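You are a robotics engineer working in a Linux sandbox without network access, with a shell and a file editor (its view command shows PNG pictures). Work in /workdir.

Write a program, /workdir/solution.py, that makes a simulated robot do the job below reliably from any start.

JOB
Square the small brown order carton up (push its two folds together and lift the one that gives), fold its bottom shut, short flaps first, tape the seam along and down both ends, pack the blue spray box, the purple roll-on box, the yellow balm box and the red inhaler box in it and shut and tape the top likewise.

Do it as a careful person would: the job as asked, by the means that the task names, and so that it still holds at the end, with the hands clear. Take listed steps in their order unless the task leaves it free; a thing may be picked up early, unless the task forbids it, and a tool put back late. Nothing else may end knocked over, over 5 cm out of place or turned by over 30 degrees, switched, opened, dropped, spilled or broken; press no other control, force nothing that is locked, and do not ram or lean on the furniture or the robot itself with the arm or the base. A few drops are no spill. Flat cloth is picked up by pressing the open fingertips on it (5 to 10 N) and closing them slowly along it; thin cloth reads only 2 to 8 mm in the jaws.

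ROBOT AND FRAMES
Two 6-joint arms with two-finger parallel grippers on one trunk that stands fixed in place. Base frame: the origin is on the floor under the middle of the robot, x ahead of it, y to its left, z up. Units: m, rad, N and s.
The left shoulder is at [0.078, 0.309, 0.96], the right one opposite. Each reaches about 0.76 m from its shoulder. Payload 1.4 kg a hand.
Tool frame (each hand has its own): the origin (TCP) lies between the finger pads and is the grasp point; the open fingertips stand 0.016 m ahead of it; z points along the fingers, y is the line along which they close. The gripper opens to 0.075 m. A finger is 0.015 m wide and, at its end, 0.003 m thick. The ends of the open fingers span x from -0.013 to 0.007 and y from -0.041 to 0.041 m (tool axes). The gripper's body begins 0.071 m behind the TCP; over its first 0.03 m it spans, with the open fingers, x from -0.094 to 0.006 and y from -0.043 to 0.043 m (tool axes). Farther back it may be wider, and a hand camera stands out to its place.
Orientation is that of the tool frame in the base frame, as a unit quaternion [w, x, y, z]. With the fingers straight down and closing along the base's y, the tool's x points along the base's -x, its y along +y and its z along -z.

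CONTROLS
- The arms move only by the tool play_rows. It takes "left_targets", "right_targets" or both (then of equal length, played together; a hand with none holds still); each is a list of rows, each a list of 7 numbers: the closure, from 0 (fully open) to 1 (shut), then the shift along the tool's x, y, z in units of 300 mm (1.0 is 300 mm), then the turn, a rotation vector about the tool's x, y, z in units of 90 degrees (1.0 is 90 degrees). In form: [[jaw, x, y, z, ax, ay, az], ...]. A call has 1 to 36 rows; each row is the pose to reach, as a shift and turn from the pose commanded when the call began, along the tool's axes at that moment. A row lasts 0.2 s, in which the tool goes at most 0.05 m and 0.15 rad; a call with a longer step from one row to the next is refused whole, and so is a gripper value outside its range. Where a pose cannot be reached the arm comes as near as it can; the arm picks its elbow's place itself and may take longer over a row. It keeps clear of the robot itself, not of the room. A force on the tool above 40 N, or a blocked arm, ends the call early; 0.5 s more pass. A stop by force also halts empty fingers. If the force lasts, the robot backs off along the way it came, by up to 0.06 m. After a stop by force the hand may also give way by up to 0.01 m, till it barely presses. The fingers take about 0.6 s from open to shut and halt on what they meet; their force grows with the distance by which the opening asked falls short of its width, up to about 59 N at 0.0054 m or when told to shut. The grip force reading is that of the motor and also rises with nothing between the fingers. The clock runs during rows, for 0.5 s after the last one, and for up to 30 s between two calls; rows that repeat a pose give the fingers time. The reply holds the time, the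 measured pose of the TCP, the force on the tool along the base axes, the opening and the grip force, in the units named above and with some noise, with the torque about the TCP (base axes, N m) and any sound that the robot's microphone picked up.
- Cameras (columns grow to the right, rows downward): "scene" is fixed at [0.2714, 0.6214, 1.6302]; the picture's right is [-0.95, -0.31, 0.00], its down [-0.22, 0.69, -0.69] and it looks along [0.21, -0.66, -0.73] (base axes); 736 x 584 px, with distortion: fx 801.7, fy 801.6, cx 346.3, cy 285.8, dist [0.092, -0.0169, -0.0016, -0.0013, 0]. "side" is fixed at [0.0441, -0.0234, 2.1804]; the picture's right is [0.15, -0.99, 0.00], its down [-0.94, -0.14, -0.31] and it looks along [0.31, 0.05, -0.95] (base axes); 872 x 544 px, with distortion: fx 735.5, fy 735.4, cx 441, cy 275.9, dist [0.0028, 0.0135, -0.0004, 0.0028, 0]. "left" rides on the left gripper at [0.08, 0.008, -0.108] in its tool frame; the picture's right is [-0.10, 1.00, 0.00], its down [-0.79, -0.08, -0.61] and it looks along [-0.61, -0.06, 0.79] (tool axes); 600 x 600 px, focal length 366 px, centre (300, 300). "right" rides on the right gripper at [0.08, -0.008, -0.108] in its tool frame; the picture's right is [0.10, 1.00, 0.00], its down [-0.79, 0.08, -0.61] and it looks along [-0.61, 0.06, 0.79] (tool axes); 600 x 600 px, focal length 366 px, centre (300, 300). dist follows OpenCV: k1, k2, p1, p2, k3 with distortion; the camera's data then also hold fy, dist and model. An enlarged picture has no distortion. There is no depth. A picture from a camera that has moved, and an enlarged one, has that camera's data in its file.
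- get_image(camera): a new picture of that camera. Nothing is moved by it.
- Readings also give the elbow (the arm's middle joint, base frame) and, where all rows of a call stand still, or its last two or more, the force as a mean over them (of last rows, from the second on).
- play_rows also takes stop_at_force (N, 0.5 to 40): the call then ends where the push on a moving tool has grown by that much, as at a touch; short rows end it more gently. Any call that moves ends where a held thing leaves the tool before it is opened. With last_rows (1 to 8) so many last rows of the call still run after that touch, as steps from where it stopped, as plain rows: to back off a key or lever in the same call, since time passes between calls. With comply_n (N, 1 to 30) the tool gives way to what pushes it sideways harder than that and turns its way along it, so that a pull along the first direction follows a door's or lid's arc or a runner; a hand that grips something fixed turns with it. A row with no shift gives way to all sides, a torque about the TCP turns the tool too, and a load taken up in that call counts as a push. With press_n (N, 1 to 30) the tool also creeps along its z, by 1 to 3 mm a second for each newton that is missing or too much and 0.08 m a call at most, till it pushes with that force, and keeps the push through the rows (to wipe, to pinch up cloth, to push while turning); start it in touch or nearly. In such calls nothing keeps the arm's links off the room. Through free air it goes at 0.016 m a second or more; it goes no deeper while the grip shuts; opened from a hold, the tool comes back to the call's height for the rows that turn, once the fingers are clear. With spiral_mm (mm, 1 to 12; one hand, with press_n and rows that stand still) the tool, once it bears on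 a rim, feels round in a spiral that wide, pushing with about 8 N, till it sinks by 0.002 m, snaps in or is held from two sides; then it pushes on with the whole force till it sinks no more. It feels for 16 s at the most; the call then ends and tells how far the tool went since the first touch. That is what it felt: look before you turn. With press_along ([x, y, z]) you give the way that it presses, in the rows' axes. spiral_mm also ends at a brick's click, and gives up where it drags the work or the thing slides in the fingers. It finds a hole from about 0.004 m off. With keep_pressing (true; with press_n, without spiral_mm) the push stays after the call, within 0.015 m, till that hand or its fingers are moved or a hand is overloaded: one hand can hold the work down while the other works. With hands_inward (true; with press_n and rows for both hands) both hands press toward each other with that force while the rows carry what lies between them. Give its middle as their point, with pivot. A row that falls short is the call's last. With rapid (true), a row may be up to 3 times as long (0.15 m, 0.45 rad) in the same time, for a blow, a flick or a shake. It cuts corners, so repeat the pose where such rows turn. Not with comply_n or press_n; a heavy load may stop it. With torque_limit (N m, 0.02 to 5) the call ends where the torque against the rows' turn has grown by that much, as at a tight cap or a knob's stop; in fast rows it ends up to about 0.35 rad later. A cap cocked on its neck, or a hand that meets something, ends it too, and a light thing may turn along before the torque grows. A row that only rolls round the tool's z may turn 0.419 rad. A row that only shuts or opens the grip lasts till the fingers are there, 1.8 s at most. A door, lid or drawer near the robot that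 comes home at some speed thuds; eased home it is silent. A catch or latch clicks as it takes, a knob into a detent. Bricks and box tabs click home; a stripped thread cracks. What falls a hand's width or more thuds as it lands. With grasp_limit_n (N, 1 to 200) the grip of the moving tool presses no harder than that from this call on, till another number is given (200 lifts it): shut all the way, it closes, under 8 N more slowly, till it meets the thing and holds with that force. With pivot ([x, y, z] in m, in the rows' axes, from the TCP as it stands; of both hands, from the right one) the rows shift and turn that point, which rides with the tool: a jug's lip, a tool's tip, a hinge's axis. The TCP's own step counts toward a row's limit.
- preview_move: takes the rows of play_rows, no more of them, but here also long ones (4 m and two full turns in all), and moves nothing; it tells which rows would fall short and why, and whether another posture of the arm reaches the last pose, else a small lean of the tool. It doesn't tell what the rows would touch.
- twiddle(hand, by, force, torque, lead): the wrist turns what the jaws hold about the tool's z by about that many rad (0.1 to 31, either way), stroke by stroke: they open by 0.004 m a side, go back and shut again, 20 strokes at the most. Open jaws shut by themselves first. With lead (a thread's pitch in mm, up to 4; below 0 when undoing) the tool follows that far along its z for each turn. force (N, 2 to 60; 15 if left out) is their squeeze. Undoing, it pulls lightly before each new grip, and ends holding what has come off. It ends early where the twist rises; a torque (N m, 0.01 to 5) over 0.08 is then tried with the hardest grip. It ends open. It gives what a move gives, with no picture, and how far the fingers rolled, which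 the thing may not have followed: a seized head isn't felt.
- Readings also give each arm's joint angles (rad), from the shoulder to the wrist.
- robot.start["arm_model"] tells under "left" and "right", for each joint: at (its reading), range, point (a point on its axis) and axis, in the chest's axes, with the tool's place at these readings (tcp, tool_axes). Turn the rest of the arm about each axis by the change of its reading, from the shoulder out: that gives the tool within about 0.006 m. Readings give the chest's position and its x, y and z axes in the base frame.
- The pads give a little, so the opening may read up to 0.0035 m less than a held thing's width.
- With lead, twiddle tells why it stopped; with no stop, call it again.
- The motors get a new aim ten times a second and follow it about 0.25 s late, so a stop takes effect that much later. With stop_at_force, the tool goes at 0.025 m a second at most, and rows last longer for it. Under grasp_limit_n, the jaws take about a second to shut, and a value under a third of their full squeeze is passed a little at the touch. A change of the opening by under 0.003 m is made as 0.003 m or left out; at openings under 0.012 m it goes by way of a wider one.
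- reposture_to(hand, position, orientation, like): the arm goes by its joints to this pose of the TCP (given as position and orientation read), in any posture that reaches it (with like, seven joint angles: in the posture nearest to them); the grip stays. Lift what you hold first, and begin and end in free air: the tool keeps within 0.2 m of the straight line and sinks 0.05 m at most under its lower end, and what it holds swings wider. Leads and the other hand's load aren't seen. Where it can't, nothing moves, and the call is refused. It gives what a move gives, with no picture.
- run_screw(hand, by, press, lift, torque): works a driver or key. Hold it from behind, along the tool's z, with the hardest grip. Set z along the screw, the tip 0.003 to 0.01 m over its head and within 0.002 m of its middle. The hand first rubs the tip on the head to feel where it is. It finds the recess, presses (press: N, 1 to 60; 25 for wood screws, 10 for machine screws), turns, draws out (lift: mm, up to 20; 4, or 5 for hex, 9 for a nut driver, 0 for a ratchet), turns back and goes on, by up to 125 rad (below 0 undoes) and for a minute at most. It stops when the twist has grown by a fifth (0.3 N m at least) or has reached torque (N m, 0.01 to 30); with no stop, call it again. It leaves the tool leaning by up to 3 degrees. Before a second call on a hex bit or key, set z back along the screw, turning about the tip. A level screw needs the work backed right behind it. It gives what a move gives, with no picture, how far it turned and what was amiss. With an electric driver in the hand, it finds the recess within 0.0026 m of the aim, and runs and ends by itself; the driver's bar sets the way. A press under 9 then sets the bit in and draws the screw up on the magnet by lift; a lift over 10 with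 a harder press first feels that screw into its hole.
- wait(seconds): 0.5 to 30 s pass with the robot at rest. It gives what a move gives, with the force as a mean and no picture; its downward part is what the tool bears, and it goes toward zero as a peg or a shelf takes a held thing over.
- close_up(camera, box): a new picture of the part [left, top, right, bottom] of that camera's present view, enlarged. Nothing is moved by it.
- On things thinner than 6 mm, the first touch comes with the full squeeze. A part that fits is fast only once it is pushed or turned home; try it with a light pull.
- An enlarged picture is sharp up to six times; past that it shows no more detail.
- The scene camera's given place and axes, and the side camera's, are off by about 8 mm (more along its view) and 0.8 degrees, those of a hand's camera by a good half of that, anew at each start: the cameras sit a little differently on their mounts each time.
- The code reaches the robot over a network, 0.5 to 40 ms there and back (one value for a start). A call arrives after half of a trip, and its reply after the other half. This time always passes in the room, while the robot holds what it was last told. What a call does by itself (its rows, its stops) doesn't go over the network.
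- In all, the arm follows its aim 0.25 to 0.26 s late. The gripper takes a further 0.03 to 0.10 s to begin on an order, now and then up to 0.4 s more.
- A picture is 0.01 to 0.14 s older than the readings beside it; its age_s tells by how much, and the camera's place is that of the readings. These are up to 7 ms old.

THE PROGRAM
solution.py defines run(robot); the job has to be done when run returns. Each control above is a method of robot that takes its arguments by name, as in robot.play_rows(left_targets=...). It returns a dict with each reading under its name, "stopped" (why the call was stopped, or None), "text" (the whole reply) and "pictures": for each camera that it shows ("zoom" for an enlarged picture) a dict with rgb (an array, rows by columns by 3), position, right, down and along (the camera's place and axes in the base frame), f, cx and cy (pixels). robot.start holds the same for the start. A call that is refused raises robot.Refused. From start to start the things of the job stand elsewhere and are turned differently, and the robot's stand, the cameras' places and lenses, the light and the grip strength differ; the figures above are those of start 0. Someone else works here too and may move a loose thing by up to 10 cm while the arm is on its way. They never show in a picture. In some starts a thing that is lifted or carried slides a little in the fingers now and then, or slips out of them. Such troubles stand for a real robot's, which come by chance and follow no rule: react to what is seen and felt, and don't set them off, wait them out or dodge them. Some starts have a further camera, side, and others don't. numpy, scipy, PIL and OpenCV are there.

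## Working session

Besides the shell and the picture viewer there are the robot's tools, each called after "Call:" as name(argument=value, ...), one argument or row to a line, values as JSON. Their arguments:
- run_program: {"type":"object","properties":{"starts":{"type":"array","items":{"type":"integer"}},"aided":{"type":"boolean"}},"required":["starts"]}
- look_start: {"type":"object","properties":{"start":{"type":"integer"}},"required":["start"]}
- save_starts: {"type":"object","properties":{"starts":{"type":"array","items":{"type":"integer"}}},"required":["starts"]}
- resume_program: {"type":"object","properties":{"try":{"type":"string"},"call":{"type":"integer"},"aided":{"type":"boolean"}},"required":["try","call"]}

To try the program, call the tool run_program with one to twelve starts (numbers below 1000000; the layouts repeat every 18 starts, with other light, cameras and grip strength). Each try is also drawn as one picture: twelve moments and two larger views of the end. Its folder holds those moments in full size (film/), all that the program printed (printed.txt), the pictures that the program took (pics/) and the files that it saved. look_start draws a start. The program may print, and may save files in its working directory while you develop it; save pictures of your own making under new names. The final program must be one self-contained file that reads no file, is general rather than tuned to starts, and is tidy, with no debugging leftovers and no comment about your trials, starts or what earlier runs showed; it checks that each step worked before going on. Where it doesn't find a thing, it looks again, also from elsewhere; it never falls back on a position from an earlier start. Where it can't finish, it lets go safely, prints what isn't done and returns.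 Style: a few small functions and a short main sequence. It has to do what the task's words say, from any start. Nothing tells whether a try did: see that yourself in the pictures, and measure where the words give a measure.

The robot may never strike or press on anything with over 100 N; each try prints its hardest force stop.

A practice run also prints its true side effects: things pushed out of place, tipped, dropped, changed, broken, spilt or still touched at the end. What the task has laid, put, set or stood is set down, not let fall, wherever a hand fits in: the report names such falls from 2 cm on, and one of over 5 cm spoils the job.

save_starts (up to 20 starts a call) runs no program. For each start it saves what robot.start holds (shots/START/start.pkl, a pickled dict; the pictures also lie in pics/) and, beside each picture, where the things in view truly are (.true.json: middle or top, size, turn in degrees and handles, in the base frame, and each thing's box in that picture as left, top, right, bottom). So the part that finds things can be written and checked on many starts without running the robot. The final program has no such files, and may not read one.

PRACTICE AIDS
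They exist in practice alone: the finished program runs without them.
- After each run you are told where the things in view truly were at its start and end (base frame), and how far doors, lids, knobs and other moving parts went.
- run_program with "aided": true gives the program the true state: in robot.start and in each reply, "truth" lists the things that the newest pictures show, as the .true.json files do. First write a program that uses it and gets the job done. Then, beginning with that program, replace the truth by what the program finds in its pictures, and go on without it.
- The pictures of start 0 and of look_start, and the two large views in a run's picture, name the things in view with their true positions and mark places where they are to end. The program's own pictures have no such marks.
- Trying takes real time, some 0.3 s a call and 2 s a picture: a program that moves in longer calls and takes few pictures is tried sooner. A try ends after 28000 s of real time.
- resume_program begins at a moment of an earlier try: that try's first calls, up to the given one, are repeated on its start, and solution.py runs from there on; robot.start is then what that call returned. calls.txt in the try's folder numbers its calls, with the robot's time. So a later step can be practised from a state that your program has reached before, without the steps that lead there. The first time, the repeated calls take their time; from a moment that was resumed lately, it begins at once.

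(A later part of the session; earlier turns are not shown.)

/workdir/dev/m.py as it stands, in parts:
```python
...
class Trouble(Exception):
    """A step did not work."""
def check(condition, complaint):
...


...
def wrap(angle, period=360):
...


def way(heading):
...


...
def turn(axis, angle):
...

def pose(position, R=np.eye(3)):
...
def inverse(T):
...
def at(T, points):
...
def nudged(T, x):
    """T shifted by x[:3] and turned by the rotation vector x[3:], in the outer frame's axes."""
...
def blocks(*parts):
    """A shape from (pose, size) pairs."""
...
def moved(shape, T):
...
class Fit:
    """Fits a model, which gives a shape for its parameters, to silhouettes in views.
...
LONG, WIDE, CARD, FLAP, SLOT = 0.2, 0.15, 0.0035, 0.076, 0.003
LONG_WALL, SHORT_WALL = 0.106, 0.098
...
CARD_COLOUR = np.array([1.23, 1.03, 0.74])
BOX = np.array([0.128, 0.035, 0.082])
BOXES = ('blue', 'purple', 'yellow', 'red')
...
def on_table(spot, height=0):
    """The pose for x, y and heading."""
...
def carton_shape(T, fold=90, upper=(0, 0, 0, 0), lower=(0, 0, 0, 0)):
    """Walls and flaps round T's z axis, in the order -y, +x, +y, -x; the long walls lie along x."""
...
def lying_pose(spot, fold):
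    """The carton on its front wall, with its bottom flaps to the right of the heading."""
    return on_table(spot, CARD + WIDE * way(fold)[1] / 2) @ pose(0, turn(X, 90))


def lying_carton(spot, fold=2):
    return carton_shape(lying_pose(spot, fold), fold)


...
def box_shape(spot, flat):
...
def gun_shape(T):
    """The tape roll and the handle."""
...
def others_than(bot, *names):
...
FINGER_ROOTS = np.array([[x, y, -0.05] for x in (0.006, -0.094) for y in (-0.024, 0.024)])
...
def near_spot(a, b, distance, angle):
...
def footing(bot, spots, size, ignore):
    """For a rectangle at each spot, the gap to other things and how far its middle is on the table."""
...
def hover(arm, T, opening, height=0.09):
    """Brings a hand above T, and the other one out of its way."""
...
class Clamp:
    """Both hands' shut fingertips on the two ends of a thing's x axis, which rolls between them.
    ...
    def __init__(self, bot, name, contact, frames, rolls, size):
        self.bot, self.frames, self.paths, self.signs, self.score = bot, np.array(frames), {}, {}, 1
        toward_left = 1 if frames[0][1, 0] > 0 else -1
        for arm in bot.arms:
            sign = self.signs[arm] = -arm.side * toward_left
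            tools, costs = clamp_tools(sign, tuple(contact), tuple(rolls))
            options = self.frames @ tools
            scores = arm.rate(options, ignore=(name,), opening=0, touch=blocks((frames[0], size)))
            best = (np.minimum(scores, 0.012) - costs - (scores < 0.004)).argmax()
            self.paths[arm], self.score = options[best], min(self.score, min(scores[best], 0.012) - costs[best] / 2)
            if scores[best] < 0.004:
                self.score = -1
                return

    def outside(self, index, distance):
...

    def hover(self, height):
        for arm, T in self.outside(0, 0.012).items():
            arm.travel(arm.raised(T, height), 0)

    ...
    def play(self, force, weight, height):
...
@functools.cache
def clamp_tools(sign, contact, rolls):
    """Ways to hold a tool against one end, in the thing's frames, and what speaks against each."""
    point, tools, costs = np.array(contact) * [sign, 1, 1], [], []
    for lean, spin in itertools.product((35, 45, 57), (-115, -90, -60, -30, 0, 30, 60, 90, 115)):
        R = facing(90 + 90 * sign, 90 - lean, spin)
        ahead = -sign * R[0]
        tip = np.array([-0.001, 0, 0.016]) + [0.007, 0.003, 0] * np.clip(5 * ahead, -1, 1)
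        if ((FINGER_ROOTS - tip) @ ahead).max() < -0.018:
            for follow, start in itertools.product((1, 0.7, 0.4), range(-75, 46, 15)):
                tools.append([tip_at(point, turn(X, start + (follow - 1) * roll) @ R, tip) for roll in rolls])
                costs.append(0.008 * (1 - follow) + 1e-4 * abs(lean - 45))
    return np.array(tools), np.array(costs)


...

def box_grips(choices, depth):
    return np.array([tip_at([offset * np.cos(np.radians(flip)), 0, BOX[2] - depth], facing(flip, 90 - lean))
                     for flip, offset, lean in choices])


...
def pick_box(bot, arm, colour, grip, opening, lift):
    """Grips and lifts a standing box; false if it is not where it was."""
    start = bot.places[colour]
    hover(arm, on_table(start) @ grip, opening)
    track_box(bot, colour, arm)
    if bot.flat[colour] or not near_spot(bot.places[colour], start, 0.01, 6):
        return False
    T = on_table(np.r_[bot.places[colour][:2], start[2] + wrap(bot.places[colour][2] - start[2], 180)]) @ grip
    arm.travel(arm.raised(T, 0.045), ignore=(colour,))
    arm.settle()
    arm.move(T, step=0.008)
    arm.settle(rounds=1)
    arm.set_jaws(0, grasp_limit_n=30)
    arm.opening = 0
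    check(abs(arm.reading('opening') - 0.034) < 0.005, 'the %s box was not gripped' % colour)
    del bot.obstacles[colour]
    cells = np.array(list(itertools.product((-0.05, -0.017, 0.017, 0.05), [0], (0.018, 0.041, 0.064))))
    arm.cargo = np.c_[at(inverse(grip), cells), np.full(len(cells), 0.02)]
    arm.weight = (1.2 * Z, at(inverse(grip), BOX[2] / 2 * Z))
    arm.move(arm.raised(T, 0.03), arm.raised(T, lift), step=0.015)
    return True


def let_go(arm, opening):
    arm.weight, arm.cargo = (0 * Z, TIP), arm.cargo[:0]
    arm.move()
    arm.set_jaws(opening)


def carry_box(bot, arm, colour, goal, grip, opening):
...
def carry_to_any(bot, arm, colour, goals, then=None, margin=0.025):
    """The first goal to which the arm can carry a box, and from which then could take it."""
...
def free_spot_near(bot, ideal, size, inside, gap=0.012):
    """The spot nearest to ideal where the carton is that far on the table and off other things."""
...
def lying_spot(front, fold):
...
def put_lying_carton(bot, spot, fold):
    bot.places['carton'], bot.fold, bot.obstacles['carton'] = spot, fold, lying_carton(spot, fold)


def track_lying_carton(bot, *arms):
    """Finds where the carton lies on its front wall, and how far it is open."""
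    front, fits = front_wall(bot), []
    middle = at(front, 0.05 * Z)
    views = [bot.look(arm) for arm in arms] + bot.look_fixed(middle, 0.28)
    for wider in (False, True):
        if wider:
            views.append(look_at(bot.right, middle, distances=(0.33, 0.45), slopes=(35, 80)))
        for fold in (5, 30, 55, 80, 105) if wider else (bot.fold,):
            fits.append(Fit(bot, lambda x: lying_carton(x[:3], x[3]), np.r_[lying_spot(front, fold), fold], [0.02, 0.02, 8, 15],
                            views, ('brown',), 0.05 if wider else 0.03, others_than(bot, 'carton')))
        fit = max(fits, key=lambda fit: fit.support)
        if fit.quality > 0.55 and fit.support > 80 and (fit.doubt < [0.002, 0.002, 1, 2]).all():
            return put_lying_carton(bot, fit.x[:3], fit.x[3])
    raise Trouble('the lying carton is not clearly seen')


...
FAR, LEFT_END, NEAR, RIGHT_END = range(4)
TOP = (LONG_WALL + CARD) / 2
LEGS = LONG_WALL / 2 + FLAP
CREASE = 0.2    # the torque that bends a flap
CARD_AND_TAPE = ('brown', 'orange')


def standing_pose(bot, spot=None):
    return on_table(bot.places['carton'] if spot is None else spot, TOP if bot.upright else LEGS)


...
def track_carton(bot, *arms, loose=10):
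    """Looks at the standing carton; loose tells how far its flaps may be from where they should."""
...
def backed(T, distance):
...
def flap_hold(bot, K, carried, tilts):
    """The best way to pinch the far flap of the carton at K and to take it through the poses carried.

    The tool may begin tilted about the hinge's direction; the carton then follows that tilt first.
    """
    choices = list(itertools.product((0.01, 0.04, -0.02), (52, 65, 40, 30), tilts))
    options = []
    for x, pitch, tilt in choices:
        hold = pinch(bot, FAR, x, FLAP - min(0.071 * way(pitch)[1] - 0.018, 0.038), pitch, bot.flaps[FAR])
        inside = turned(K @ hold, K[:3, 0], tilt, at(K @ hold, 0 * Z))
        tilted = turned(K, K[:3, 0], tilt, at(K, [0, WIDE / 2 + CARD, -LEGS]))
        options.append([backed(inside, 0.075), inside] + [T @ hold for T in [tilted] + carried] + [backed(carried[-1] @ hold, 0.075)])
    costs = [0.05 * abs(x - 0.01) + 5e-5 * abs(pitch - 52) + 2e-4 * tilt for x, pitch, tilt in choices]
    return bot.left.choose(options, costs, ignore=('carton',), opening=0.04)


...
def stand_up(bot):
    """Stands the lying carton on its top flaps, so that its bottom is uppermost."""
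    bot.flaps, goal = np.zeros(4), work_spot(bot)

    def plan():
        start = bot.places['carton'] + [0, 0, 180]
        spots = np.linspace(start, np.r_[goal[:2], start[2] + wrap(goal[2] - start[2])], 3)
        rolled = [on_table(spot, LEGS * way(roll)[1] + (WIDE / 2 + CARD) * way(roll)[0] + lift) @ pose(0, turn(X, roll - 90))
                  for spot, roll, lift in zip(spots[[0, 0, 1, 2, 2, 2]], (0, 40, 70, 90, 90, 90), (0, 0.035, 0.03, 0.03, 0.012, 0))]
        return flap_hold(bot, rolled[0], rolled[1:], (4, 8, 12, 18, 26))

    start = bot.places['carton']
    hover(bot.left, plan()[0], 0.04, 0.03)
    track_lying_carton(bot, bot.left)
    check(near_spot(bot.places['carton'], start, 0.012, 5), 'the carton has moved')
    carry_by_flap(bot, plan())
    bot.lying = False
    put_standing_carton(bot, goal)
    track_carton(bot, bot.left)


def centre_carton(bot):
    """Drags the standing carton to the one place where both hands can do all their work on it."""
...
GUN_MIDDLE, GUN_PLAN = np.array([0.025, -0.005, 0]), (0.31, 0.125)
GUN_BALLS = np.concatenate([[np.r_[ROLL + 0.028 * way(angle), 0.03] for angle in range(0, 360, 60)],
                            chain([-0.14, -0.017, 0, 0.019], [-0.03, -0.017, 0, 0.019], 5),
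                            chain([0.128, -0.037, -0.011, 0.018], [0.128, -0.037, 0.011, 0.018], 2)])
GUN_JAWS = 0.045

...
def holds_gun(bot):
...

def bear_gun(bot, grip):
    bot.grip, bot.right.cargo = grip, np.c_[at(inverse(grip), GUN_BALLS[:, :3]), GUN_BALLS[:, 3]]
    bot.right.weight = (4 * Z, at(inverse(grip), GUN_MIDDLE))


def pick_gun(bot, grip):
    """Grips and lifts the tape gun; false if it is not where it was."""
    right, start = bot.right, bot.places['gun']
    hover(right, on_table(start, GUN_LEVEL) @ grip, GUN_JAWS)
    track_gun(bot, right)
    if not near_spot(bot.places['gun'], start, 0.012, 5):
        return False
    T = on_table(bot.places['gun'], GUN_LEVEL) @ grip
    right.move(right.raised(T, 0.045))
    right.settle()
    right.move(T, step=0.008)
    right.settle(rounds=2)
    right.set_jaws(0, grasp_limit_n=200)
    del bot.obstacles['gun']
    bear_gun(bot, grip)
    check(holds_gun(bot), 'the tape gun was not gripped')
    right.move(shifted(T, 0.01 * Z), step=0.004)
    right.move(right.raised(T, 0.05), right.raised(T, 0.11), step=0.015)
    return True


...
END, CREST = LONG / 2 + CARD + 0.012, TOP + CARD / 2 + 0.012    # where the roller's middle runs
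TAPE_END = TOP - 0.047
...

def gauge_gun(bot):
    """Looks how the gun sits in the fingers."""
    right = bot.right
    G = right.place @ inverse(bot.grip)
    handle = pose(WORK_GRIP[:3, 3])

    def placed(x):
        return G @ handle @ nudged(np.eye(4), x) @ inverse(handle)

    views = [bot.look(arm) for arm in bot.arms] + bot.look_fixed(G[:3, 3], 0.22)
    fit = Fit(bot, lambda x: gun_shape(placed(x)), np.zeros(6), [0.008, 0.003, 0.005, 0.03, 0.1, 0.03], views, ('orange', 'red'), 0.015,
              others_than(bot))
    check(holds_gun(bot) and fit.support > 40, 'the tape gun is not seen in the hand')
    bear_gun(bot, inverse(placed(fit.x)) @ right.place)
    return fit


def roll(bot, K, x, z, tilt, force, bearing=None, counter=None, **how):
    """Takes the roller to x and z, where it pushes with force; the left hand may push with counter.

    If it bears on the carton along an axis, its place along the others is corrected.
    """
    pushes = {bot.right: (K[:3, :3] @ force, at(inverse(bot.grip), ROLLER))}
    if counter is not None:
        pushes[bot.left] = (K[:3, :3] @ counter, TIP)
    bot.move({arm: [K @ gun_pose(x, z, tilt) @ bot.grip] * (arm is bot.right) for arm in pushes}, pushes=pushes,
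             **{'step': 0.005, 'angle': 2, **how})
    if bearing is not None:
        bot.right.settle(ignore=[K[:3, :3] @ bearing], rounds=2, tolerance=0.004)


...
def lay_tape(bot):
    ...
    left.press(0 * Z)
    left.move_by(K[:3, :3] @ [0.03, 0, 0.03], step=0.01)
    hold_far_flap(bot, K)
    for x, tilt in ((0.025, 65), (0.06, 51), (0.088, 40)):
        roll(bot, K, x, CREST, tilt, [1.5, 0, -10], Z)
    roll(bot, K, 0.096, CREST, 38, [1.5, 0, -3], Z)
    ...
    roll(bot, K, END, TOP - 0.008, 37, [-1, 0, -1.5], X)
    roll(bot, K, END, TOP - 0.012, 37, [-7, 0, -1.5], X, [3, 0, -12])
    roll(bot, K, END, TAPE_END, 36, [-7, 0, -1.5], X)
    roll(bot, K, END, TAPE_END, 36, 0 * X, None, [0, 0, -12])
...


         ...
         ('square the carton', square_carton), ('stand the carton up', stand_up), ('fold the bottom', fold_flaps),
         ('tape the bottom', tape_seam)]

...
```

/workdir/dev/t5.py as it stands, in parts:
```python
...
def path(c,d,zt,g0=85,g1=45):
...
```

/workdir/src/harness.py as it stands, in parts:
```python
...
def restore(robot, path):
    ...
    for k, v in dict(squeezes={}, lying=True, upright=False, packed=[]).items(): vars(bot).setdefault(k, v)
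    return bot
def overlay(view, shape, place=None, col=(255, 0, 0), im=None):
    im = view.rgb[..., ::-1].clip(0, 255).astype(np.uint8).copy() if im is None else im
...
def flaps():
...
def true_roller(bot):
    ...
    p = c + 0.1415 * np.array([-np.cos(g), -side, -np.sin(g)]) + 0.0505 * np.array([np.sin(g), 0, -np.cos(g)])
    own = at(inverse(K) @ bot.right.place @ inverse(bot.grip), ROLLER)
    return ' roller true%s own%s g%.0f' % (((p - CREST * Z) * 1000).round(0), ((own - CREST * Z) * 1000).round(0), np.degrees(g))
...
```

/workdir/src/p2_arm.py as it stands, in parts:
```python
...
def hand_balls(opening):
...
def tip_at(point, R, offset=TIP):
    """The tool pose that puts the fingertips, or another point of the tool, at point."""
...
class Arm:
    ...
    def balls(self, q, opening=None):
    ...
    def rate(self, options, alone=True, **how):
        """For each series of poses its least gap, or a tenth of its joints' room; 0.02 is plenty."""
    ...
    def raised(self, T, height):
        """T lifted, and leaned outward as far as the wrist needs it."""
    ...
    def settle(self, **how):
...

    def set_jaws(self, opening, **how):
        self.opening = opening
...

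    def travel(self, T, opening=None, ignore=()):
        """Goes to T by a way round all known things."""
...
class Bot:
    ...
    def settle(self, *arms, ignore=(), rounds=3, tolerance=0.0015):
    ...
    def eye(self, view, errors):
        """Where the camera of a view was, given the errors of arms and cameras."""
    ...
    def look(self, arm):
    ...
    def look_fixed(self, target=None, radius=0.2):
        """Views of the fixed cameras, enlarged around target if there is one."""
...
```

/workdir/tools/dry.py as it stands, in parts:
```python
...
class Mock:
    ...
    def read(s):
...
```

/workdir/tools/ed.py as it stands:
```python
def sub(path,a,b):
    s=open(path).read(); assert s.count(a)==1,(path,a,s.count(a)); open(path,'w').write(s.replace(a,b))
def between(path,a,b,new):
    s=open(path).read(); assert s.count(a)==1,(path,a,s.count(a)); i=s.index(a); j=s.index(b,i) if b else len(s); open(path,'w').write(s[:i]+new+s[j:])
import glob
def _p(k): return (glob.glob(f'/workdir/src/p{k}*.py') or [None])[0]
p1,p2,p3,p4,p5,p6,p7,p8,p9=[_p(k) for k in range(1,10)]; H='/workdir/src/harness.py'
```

Call:
resume_program(
  try="073_start9",
  call=466,
  aided=true,
)

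```text
start 9: the program ran to its end; ended at 906 s after 187 calls; force stops 0; side effects: none; picture: runs/086_start9/film.png
truly, at the start (base frame, m): small brown order carton middle [0.42, -0.299, 0.742], turned -81.0 degrees; blue spray box middle [0.293, 0.153, 0.757], turned 174.0 degrees; small brown order carton inside top [0.374, -0.307, 0.818], turned -81.0 degrees; purple roll-on box middle [0.425, 0.077, 0.757], turned 27.0 degrees; yellow balm box middle [0.375, -0.021, 0.781], turned 0.0 degrees; red inhaler box middle [0.44, -0.103, 0.757], turned 162.0 degrees; small brown order carton left bottom flap middle [0.33, -0.289, 0.748], turned to 0.0 degrees (shut 90.0, open 0.0); small brown order carton front bottom flap middle [0.33, -0.314, 0.742], turned to 0.0 degrees (shut 90.0, open 0.0); small brown order carton left wall middle [0.416, -0.275, 0.748], turned to 2.0 degrees (shut 90.0, open 0.0); small brown order carton left top flap middle [0.502, -0.261, 0.748], turned to 0.0 degrees (shut 90.0, open 0.0); small brown order carton back bottom flap middle [0.354, -0.462, 0.751], turned to 0.0 degrees (shut 90.0, open 0.0); small brown order carton front top flap middle [0.51, -0.285, 0.742], turned to 0.0 degrees (shut 90.0, open 0.0); brown gift tray middle [0.5, 0.35, 0.755], turned -90.0 degrees; small brown order carton back wall middle [0.444, -0.447, 0.751], turned to 178.0 degrees (shut 90.0, open 0.0); small brown order carton right bottom flap middle [0.362, -0.486, 0.744], turned to -0.0 degrees (shut 90.0, open 0.0); small brown order carton right wall middle [0.448, -0.472, 0.744], turned to 2.0 degrees (shut 90.0, open 0.0)
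truly, at the end (base frame, m): small brown order carton middle [0.36, -0.263, 0.869], turned -43.0 degrees; blue spray box middle [0.64, -0.341, 0.781], turned 0.0 degrees; small brown order carton inside top [0.411, -0.207, 0.916], turned -43.0 degrees; purple roll-on box middle [0.64, -0.414, 0.781], turned 1.0 degrees; yellow balm box middle [0.645, -0.55, 0.781], turned 0.0 degrees; red inhaler box middle [0.642, -0.48, 0.781], turned 1.0 degrees; small brown order carton front bottom flap middle [0.385, -0.235, 0.922], turned to 90.3 degrees (shut 90.0, open 0.0); red tape gun middle [0.451, -0.673, 0.769], turned 10.0 degrees; small brown order carton right bottom flap middle [0.457, -0.249, 0.918], turned to 90.0 degrees (shut 90.0, open 0.0); small brown order carton front top flap middle [0.36, -0.263, 0.778], turned to 0.7 degrees (shut 90.0, open 0.0); small brown order carton left bottom flap middle [0.364, -0.162, 0.918], turned to 90.0 degrees (shut 90.0, open 0.0); small brown order carton right wall middle [0.486, -0.274, 0.869], turned to 91.1 degrees (shut 90.0, open 0.0)
truly, parts that move: small brown order carton left bottom flap turns from 90 (shut) to 0 (open) degrees: 0 at the start, 0 to 108.8 on the way, 90 at the end; small brown order carton front bottom flap turns from 90 (shut) to 0 (open) degrees: 0 at the start, -0.9 to 90.3 on the way, 90.3 at the end; small brown order carton left wall turns from 90 (shut) to 0 (open) degrees: 2 at the start, 2 to 92 on the way, 91.1 at the end; small brown order carton left top flap turns from 90 (shut) to 0 (open) degrees: 0 at the start, 0 to 0 on the way, 0 at the end; small brown order carton back bottom flap turns from 90 (shut) to 0 (open) degrees: 0 at the start, -4.3 to 90.3 on the way,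 90.3 at the end; small brown order carton front top flap turns from 90 (shut) to 0 (open) degrees: 0 at the start, -0.1 to 7 on the way, 0.7 at the end; small brown order carton back wall turns from 90 (shut) to 0 (open) degrees: 178 at the start, 88 to 178 on the way, 88.9 at the end; small brown order carton right bottom flap turns from 90 (shut) to 0 (open) degrees: -0 at the start, -0 to 98 on the way, 90 at the end
f97 rw92 q 0.64 [50, 150, 149]
  531 carton [  0.382  -0.174 129.776] fold 91 [90. 95. -0. 89.] err [-2.  1. -0.]  90 bbf90 ftf3 lbf90 lw91 rbf90 rw91 q 0.81 [114, 111, 127]
done 7 fold the bottom real 78s
== state 8 call 552 t=769
  557 gun at [ 0.445 -0.671 10.625] err [-4. -0.  1.]
== state c566 call 566 t=790
  571 carton [  0.384  -0.172 129.482] fold 91 [90. 95. 90. 89.] err [-3. -0. -1.]  90 bbf90 fbf90 lbf90 lw91 rbf90 rw91 q 0.69 [141, 104, 84]
  575 gauge [ 1. -0. -1.] [ 0.8 -0.3 -0.8]  roller true[-147.   -2.   21.] own[-148.    5.   21.] g84
577 x-128 z-61 t83 true[-117  2 -66] own[-123  3 -66] g86 F[-0.2 -0.8 0.2] c[-2 -2 1] h0
581 x-116 z-61 t83 true[-119  -3 -58] own[-112  -1 -58] g83 F[6.3 -1.3 -1.1] c[-2 -2 1] h1
583 x-116 z-24 t83 true[-116  -3 -22] own[-112  -2 -21] g83 F[6.4 0 0.7] c[-2 -2 1] h2
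585 x-116 z-14 t83 true[-108  -7  -5] own[-108  -5  -3] g84 F[0.8 0.9 0.7] c[-2 -2 1] h3
587 x-112 z-2 t83 true[-101  -5  -2] own[-102  -2  -1] g85 F[0.3 0.3 -1.2] c[-2 -2 1] h3
591 x-95 z0 t81 true[-90 -1 -1] own[-92  0 -2] g82 F[-0.8 -2.2 -5.1] c[-2 -2 1] h4
595 x-88 z0 t80 true[-91 -3 -2] own[-92  0 -4] g80 F[0.6 -0.4 -9.4] c[-2 -3 1] h4
599 x-50 z0 t79 true[-50 -0 -2] own[-50  0 -3] g79 F[1.3 0.4 -7.9] c[-2 -3 1] h7
601 x-10 z0 t78 true[-8 1 -2] own[-7 2 -4] g79 F[0.7 -1.7 -10.5] c[-2 -3 1] h8
== state c607 call 607 t=836
611 x25 z0 t65 true[26 -5 -2] own[29 -1 -4] g66 F[-0.6 -1.4 -10 ] c[-2 -2 1] h10
613 x60 z0 t51 true[53 -3 -3] own[58 -2 -4] g50 F[1.7 1.5 -7.1] c[-2 -2 1] h12
615 x88 z0 t40 true[83 -1 -4] own[86 1 -4] g40 F[1.2 0.1 -8 ] c[-2 -2 1] h14
617 x96 z0 t38 true[93 -2 -3] own[96 -1 -2] g38 F[0.9 0.1 -1.8] c[-2 -2 1] h14
619 x116 z-3 t37 true[119 -3 -10] own[119 -1 -8] g39 F[0.7 0.2 1.1] c[-2 -2 1] h14
621 x116 z-22 t37 true[115  1 -25] own[114  1 -23] g38 F[-1.7 -0.7 -0.1] c[-2 -2 1] h14
625 x116 z-26 t37 true[78  6 -31] own[73  9 -27] g38 F[-6.8 -4.7 -3.2] c[-43  1  8] h15
628 x116 z-61 t36 true[77  0 -69] own[75  6 -65] g36 F[-3.7 -1.3 0.9] c[-43  1  8] h16
630 x116 z-61 t36 true[85 -5 -63] own[87 -5 -59] g39 F[0.5 -1.8 -0.8] c[-43  1  8] h16
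632 x156 z-61 t42 true[144 -16 -59] own[144 -18 -54] g48 F[-1 -1.7 -1.7] c[-43  1  8] h16
   NOTE 635 ['heard: snap']
  645 gun at [ 0.448 -0.673 10.759] err [-3. -0.  1.]
done 8 tape the bottom real 101s
== state 9 call 645 t=888
653 end l e[ 1 1 -0][-0 -0 -0] F[-1 -3 -4] op15.4 | r e[0 2 3][ 0 -0 0] F[ 2 -4 4] op44.9
      T [0.36, -0.263, 0.869] yaw -43.0 tilt 90 fbf90 lbf90 rbf90 rw91
```

```bash
cd /workdir && head -12 runs/086_start9/printed.txt | cut -c1-170; python3 tools/sheet.py v/a.png 4 380 runs/086_start9/my_l.jpg runs/086_start9/my_r.jpg runs/086_start9/my_0653*
```

```text
  472 carton [  0.382  -0.162 129.201] fold 82 [-4. -0. -0. -0.] err [-3.  0.  0.]  90 bbf-4 lw82 rw82 q 0.79 [110, 117, 176, 188]
  484 carton [  0.389  -0.172 129.539] fold 91 [-5. -0. -0. -0.] err [-2.  1.  1.]  90 bbf-4 lw91 rw91 q 0.82 [111, 116, 166, 218]
  490 carton [  0.388  -0.173 129.47 ] fold 91 [-5. -0. -0. -0.] err [-3.  0.  0.]  90 bbf-4 lw91 rw91 q 0.69 [48, 89, 109, 269]
  509 carton [  0.383  -0.175 129.14 ] fold 92 [  1.  95. -10.  89.] err [1. 4. 0.]  87 bbf-4 ftf4 lbf97 lw92 rbf97 rw92 q 0.64 [50, 150, 149]
  531 carton [  0.382  -0.174 129.776] fold 91 [90. 95. -0. 89.] err [-2.  1. -0.]  90 bbf90 ftf3 lbf90 lw91 rbf90 rw91 q 0.81 [114, 111, 127]
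done 7 fold the bottom real 78s
== state 8 call 552 t=769
  557 gun at [ 0.445 -0.671 10.625] err [-4. -0.  1.]
== state c566 call 566 t=790
  571 carton [  0.384  -0.172 129.482] fold 91 [90. 95. 90. 89.] err [-3. -0. -1.]  90 bbf90 fbf90 lbf90 lw91 rbf90 rw91 q 0.69 [141, 104, 84]
  575 gauge [ 1. -0. -1.] [ 0.8 -0.3 -0.8]  roller true[-147.   -2.   21.] own[-148.    5.   21.] g84
577 x-128 z-61 t83 true[-117  2 -66] own[-123  3 -66] g86 F[-0.2 -0.8 0.2] c[-2 -2 1] h0
```

View /workdir/v/a.png

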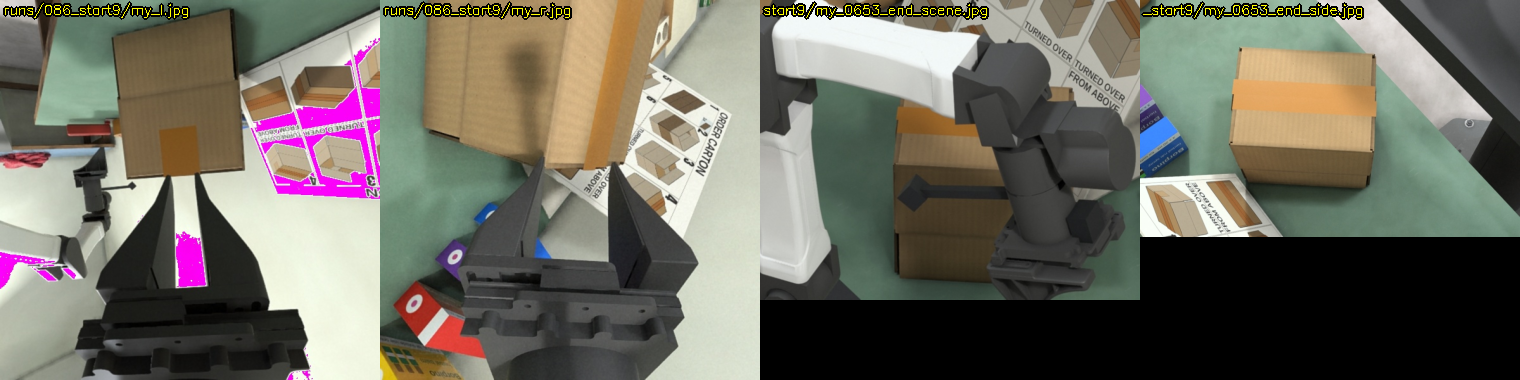

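```bash
cd /workdir && python3 - <<'EOF'
import sys; sys.path.insert(0,'tools'); from ed import *
# tape forces
sub(p8,"roll(bot, K, END, TOP - 0.012, 37, [-7, 0, -1.5], X, [3, 0, -12])\n    roll(bot, K, END, TAPE_END, 36, [-7, 0, -1.5], X)",
       "roll(bot, K, END, TOP - 0.012, 37, [-6, 0, -1.5], None, [3.5, 0, -14])\n    roll(bot, K, END, TAPE_END, 36, [-6, 0, -1.5])")
# general bearing and gauging
sub(p2,"    def set_jaws(self, opening, **how):",'''    def bear(self, grip, balls, middle, weight):
        """Takes on a load; grip is the tool's pose in the frame in which its balls and middle are given."""
        self.grip, self.cargo = grip, np.c_[at(inverse(grip), balls[:, :3]), balls[:, 3]]
        self.weight = (weight * Z, at(inverse(grip), middle))

    def set_jaws(self, opening, **how):''')
between(p5,"    cells = np.array(list(itertools.product((-0.05","    arm.move(arm.raised(T, 0.03), arm.raised(T, lift)","    arm.bear(grip, *BOX_LOAD)\n")
sub(p5,"def box_grips(choices, depth):",'''BOX_LOAD = np.array(list(itertools.product((-0.05, -0.017, 0.017, 0.05), [0], (0.018, 0.041, 0.064), [0.02]))), BOX[2] / 2 * Z, 1.2


def box_grips(choices, depth):''')
sub(p5,"def let_go(arm, opening):",'''def gauge(arm, shape, colours, *arms):
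    """Looks how a thing, whose shape is given in its own frame, sits in the fingers; gives the true grip."""
    bot, T = arm.bot, arm.place

    def placed(x):
        return T @ nudged(np.eye(4), x) @ inverse(arm.grip)

    views = [bot.look(other) for other in (arm, *arms)] + bot.look_fixed(at(T, arm.weight[1]), 0.22)
    fit = Fit(bot, lambda x: moved(shape, placed(x)), np.zeros(6), [0.008, 0.002, 0.005, 0.02, 0.1, 0.02], views, colours, 0.015,
              others_than(bot))
    check(fit.support > 40, 'what the %s hand holds is not clearly seen' % arm.name)
    return inverse(placed(fit.x)) @ T


def let_go(arm, opening):''')
between(p8,"def bear_gun(bot, grip):","def pick_gun","")
sub(p8,"GUN_JAWS = 0.045","GUN_LOAD, GUN_JAWS = (GUN_BALLS, GUN_MIDDLE, 4), 0.045")
sub(p8,"    bear_gun(bot, grip)\n","    right.bear(grip, *GUN_LOAD)\n")
between(p8,"def gauge_gun(bot):","def roll(bot",'''def gauge_gun(bot):
    check(holds_gun(bot), 'the tape gun has slipped out of the fingers')
    bot.right.bear(gauge(bot.right, gun_shape(np.eye(4)), ('orange', 'red'), bot.left), *GUN_LOAD)


''')
for f in (p8,H,'x/b.py'):
    s=open(f).read().replace('bot.grip','bot.right.grip'); open(f,'w').write(s)
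sub(H,"    return bot\ndef overlay","    if 'grip' in vars(bot): bot.right.grip = bot.grip\n    return bot\ndef overlay")
# lying carton with a shut end
sub(p4,"def lying_carton(spot, fold=2):\n    return carton_shape(lying_pose(spot, fold), fold)","def lying_carton(spot, fold=2, shut=False):\n    return carton_shape(lying_pose(spot, fold), fold, lower=[90 * shut] * 4)")
sub(p4,'"""The carton on its front wall, with its bottom flaps to the right of the heading."""','"""The carton on a long wall, with the end that is to be uppermost to the right of the heading."""')
sub(p7,"CARD_AND_TAPE = ('brown', 'orange')\n","")
sub(p4,"BOX = np.array([0.128","CARD_AND_TAPE = ('brown', 'orange')\nBOX = np.array([0.128")
sub(p6,"spot, fold, lying_carton(spot, fold)","spot, fold, lying_carton(spot, fold, bot.upright)")
sub(p6,"lambda x: lying_carton(x[:3], x[3]), np.r_[lying_spot(front, fold), fold], [0.02, 0.02, 8, 15],\n                            views, ('brown',),","lambda x: lying_carton(x[:3], x[3], bot.upright), np.r_[lying_spot(front, fold), fold],\n                            [0.02, 0.02, 8, 15], views, CARD_AND_TAPE,")
sub(p7,'''def standing_pose(bot, spot=None):
    return on_table(bot.places['carton'] if spot is None else spot, TOP if bot.upright else LEGS)''','''def stand_height(bot):
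    return TOP if bot.upright else LEGS


def standing_pose(bot, spot=None):
    return on_table(bot.places['carton'] if spot is None else spot, stand_height(bot))''')
sub(p7,"at(K, [0, WIDE / 2 + CARD, -LEGS]))","at(K, [0, WIDE / 2 + CARD, -stand_height(bot)]))")
sub(p7,"on_table(spot, LEGS * way(roll)[1] +","on_table(spot, stand_height(bot) * way(roll)[1] +")
sub(p7,'"""Stands the lying carton on its top flaps, so that its bottom is uppermost."""','"""Stands the lying carton on its far end: at first on its top flaps, later on its taped bottom."""')
# clamp
sub(p5,"tools, costs = clamp_tools(sign, tuple(contact), tuple(rolls))","tools, costs = clamp_tools(sign, tuple(contact), tuple(rolls), np.hypot(*size[1:]) * 0.7)")
sub(p5,"def clamp_tools(sign, contact, rolls):\n    \"\"\"Ways to hold a tool against one end, in the thing's frames, and what speaks against each.\"\"\"\n    point, tools, costs = np.array(contact) * [sign, 1, 1], [], []",
 "def clamp_tools(sign, contact, rolls, extent):\n    \"\"\"Ways to hold a tool against an end of that extent, in the thing's frames, and what speaks against each.\"\"\"\n    point, tools, costs, balls = np.array(contact) * [sign, 1, 1], [], [], hand_balls(0)")
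sub(p5,"        if ((FINGER_ROOTS - tip) @ ahead).max() < -0.018:","        near = balls[(np.linalg.norm(balls[:, :3], axis=1) < extent) & (balls[:, 2] < -0.07)]\n        if ((FINGER_ROOTS - tip) @ ahead).max() < -0.018 and ((near[:, :3] - tip) @ ahead + near[:, 3] < 0).all():")
sub(p5,"    def hover(self, height):\n        for arm, T in self.outside(0, 0.012).items():","    def hover(self, height, distance=0.012):\n        for arm, T in self.outside(0, distance).items():")
open('src/p8b_pack.py','w').write('''

# ---------------------------------------------------------------------------- turning over and packing

def lay_over(bot):
    """Both hands take the taped carton by its ends and lay it down with its open end toward the robot.

    They hold it beside its middle, so that its own weight turns it.
    """
    goal = free_spot_near(bot, np.array([0.4, -0.19, -100]), (LONG + 0.01, LONG_WALL + FLAP), 0.1, 0.025)
    contact, rolls = np.array([LONG / 2 + CARD, 0.05, -0.011]), (0, 20, 45, 75, 90, 90, 90)

    def plan():
        start, axis = bot.places['carton'], contact * [0, 1, 1]
        first, last = at(standing_pose(bot), axis), at(lying_pose(goal + [0, 0, 180], 90), axis)
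        frames = [tip_at(first + share * (last - first) + lift * Z,
                         turn(Z, start[2] + share * wrap(goal[2] - start[2], 180)) @ turn(X, roll), axis)
                  for roll, share, lift in zip(rolls, (0, 0.1, 0.3, 0.65, 1, 1, 1), (0, 0.04, 0.065, 0.06, 0.04, 0.012, 0))]
        clamp = Clamp(bot, 'carton', contact, frames, rolls, (2 * contact[0], WIDE, 2 * TOP + FLAP))
        check(clamp.score > 0, 'the carton cannot be laid down where it is')
        return clamp

    start = bot.places['carton']
    plan().hover(0.04, 0.04)
    track_carton(bot, *bot.arms, loose=3)
    check(near_spot(bot.places['carton'], start, 0.012, 5), 'the carton has moved')
    clamp = plan()
    clamp.hover(0.02, 0.03)
    clamp.play(6.5, 0.9, 0.06)
    bot.lying = bot.upright = True
    put_lying_carton(bot, goal, 90)
    track_lying_carton(bot, *bot.arms)


PACK_GRIPS, PACK_JAWS = box_grips([(flip, -0.035, 0) for flip in (0, 180)], 0.016), 0.043
FLOOR, RIM = 2 * CARD - TOP, LEGS + TOP - 2 * CARD
SLOTS = ((0.05, 0.075, 10), (-0.05, -0.075, -10), (0.005, 0.03, 0), (-0.022, -0.028, 0))    # way in, place and lean


def across(x, y, height, lean=0):
    """A box across the carton, in its frame, that high above its floor."""
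    return pose([x, y, FLOOR + height + abs(way(lean)[1]) * BOX[1] / 2], turn(Y, -lean) @ turn(Z, -90))


def pack_grip(bot, colour, spot):
    """The upright grip near a box's end with which the hand fits into the carton, if it reaches."""
    options = np.array([on_table(spot, lift) for lift in (0, 0.05)]) @ PACK_GRIPS[:, None]
    scores = bot.right.rate(options, ignore=(colour,), opening=0.06)
    return PACK_GRIPS[scores.argmax()] if scores.max() > 0.008 else None


def bring_box_near(bot, colour):
    shoulder = bot.right.shoulder * [1, 1, 0]
    goals = [np.r_[(shoulder + r * way(azimuth))[:2], azimuth + swing]
             for r in np.arange(0.26, 0.48, 0.02) for azimuth in range(-60, 20, 4) for swing in (0, 25, -25)]
    gap, inside = footing(bot, goals, BOX, (colour,))
    goals = np.array(goals)[np.argsort(-np.minimum(gap, 0.05) - np.minimum(inside, 0.07))[:80]]
    move = carry_to_any(bot, bot.right, colour, [goal for goal in goals if pack_grip(bot, colour, goal) is not None], margin=0.02)
    check(move, 'there is no way to bring the %s box near' % colour)
    carry_box(bot, *move)


def lower_box(bot, colour, entry, place, lean):
    """Puts the box that the right hand holds into the carton."""
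    right, start = bot.right, bot.places['carton']

    def tool(x, y, height, lean=0):
        B = standing_pose(bot) @ across(x, y, height, lean)
        return B @ pose(0, turn(Z, 180 * (right.grip[0, 0] > 0))) @ right.grip

    right.travel(right.raised(tool(entry, 0, RIM), 0.035))
    track_carton(bot, right, loose=4)
    check(near_spot(bot.places['carton'], start, 0.02, 8), 'the carton has moved')
    right.bear(gauge(right, box_shape(np.zeros(3), False), (colour, 'white')), *BOX_LOAD)
    between = FLAP / 2 * (way(bot.flaps[FAR]) - way(bot.flaps[NEAR]))[1]
    right.move(right.raised(tool(entry, between, RIM), 0.012), step=0.012)
    right.settle()
    right.move(right.raised(tool(entry, between, RIM - 0.02), 0), tool(entry, 0, 0.09, lean / 2), tool(entry, 0, 0.015, lean), step=0.008)
    right.move(tool(place, 0, 0.012, lean), step=0.006)
    right.settle(rounds=1)
    right.move(tool(place, 0, 0, lean), step=0.003)
    check((right.place - right.goal)[2, 3] < 0.012, 'the %s box does not go down into the carton' % colour)
    let_go(right, PACK_JAWS)
    bot.packed.append(colour)
    right.move(backed(right.goal, 0.025), step=0.005)
    right.move(tool(entry, 0, 0.06), right.raised(tool(entry, 0, 0.12), 0.03), step=0.015)


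def pack_boxes(bot):
    """Stands the boxes across the carton, those at its ends first."""
    for _ in range(16):
        colours = [colour for colour in BOXES if colour not in bot.packed]
        if not colours:
            return
        centre_carton(bot)
        colour = min(colours, key=lambda c: np.linalg.norm(bot.places[c][:2] - bot.right.shoulder[:2]))
        grip = pack_grip(bot, colour, bot.places[colour])
        if grip is None:
            bring_box_near(bot, colour)
        elif pick_box(bot, bot.right, colour, grip, 0.06, 0.1):
            lower_box(bot, colour, *SLOTS[len(bot.packed)])
    raise Trouble('the boxes could not be packed')
''')
sub('src/p8b_pack.py',"box_shape(np.zeros(3), False)","blocks((pose(BOX[2] / 2 * Z), BOX))")
sub(p9,"('tape the bottom', tape_seam)]","('tape the bottom', tape_seam), ('lay the carton down', lay_over), ('stand it on its bottom', stand_up),\n         ('pack the boxes', pack_boxes), ('fold the top', fold_flaps), ('tape the top', tape_seam),\n         ('put the tape gun back', return_gun)]")
EOF
ls src; python3 - <<'EOF'
import glob; print(sorted(glob.glob('/workdir/src/p*.py')))
EOF
sed -i 's/^def _p(k): return (glob.glob(f.\/workdir\/src\/p{k}\*.py.) or \[None\])\[0\]/def _p(k): return sorted(glob.glob(f"\/workdir\/src\/p{k}*.py"))[0]/' tools/ed.py; echo "pp='/workdir/src/p8b_pack.py'" >> tools/ed.py; cat tools/ed.py | tail -3; cat tools/dryall.sh
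python3 tools/build.py && AT=9 V=1 python3 tools/dry.py 9 | tail -30
```

```text
harness.py
p1_geometry.py
p2_arm.py
p3_vision.py
p4_things.py
p5_boxes.py
p6_square.py
p7_close.py
p8_tape.py
p8b_pack.py
p9_main.py
['/workdir/src/p1_geometry.py', '/workdir/src/p2_arm.py', '/workdir/src/p3_vision.py', '/workdir/src/p4_things.py', '/workdir/src/p5_boxes.py', '/workdir/src/p6_square.py', '/workdir/src/p7_close.py', '/workdir/src/p8_tape.py', '/workdir/src/p8b_pack.py', '/workdir/src/p9_main.py']
def _p(k): return sorted(glob.glob(f"/workdir/src/p{k}*.py"))[0]
p1,p2,p3,p4,p5,p6,p7,p8,p9=[_p(k) for k in range(1,10)]; H='/workdir/src/harness.py'
pp='/workdir/src/p8b_pack.py'
#!/bin/bash
# dry-run layouts (default all), short report
cd /workdir; L=${@:-0 1 2 3 4 5 6 7 8 9 10 11 12 13 14 15 16 17}
for n in $L; do echo $n; done | xargs -P 2 -I{} sh -c 'OMP_NUM_THREADS=1 OPENBLAS_NUM_THREADS=1 timeout 550 python3 tools/dry.py {} > /tmp/dry{}.txt 2>&1'
for n in $L; do echo "$n: $(cat /tmp/dry$n.txt | grep -v '^== state' | tr -d "'\n" | cut -c1-${W:-260})"; done
FAILED at call 608 ['lay_over:2218', 'plan:2214', 'check:26'] Trouble('the carton cannot be laid down where it is')
== state fail call 608 t=194

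t=0 calls=0 {}
```

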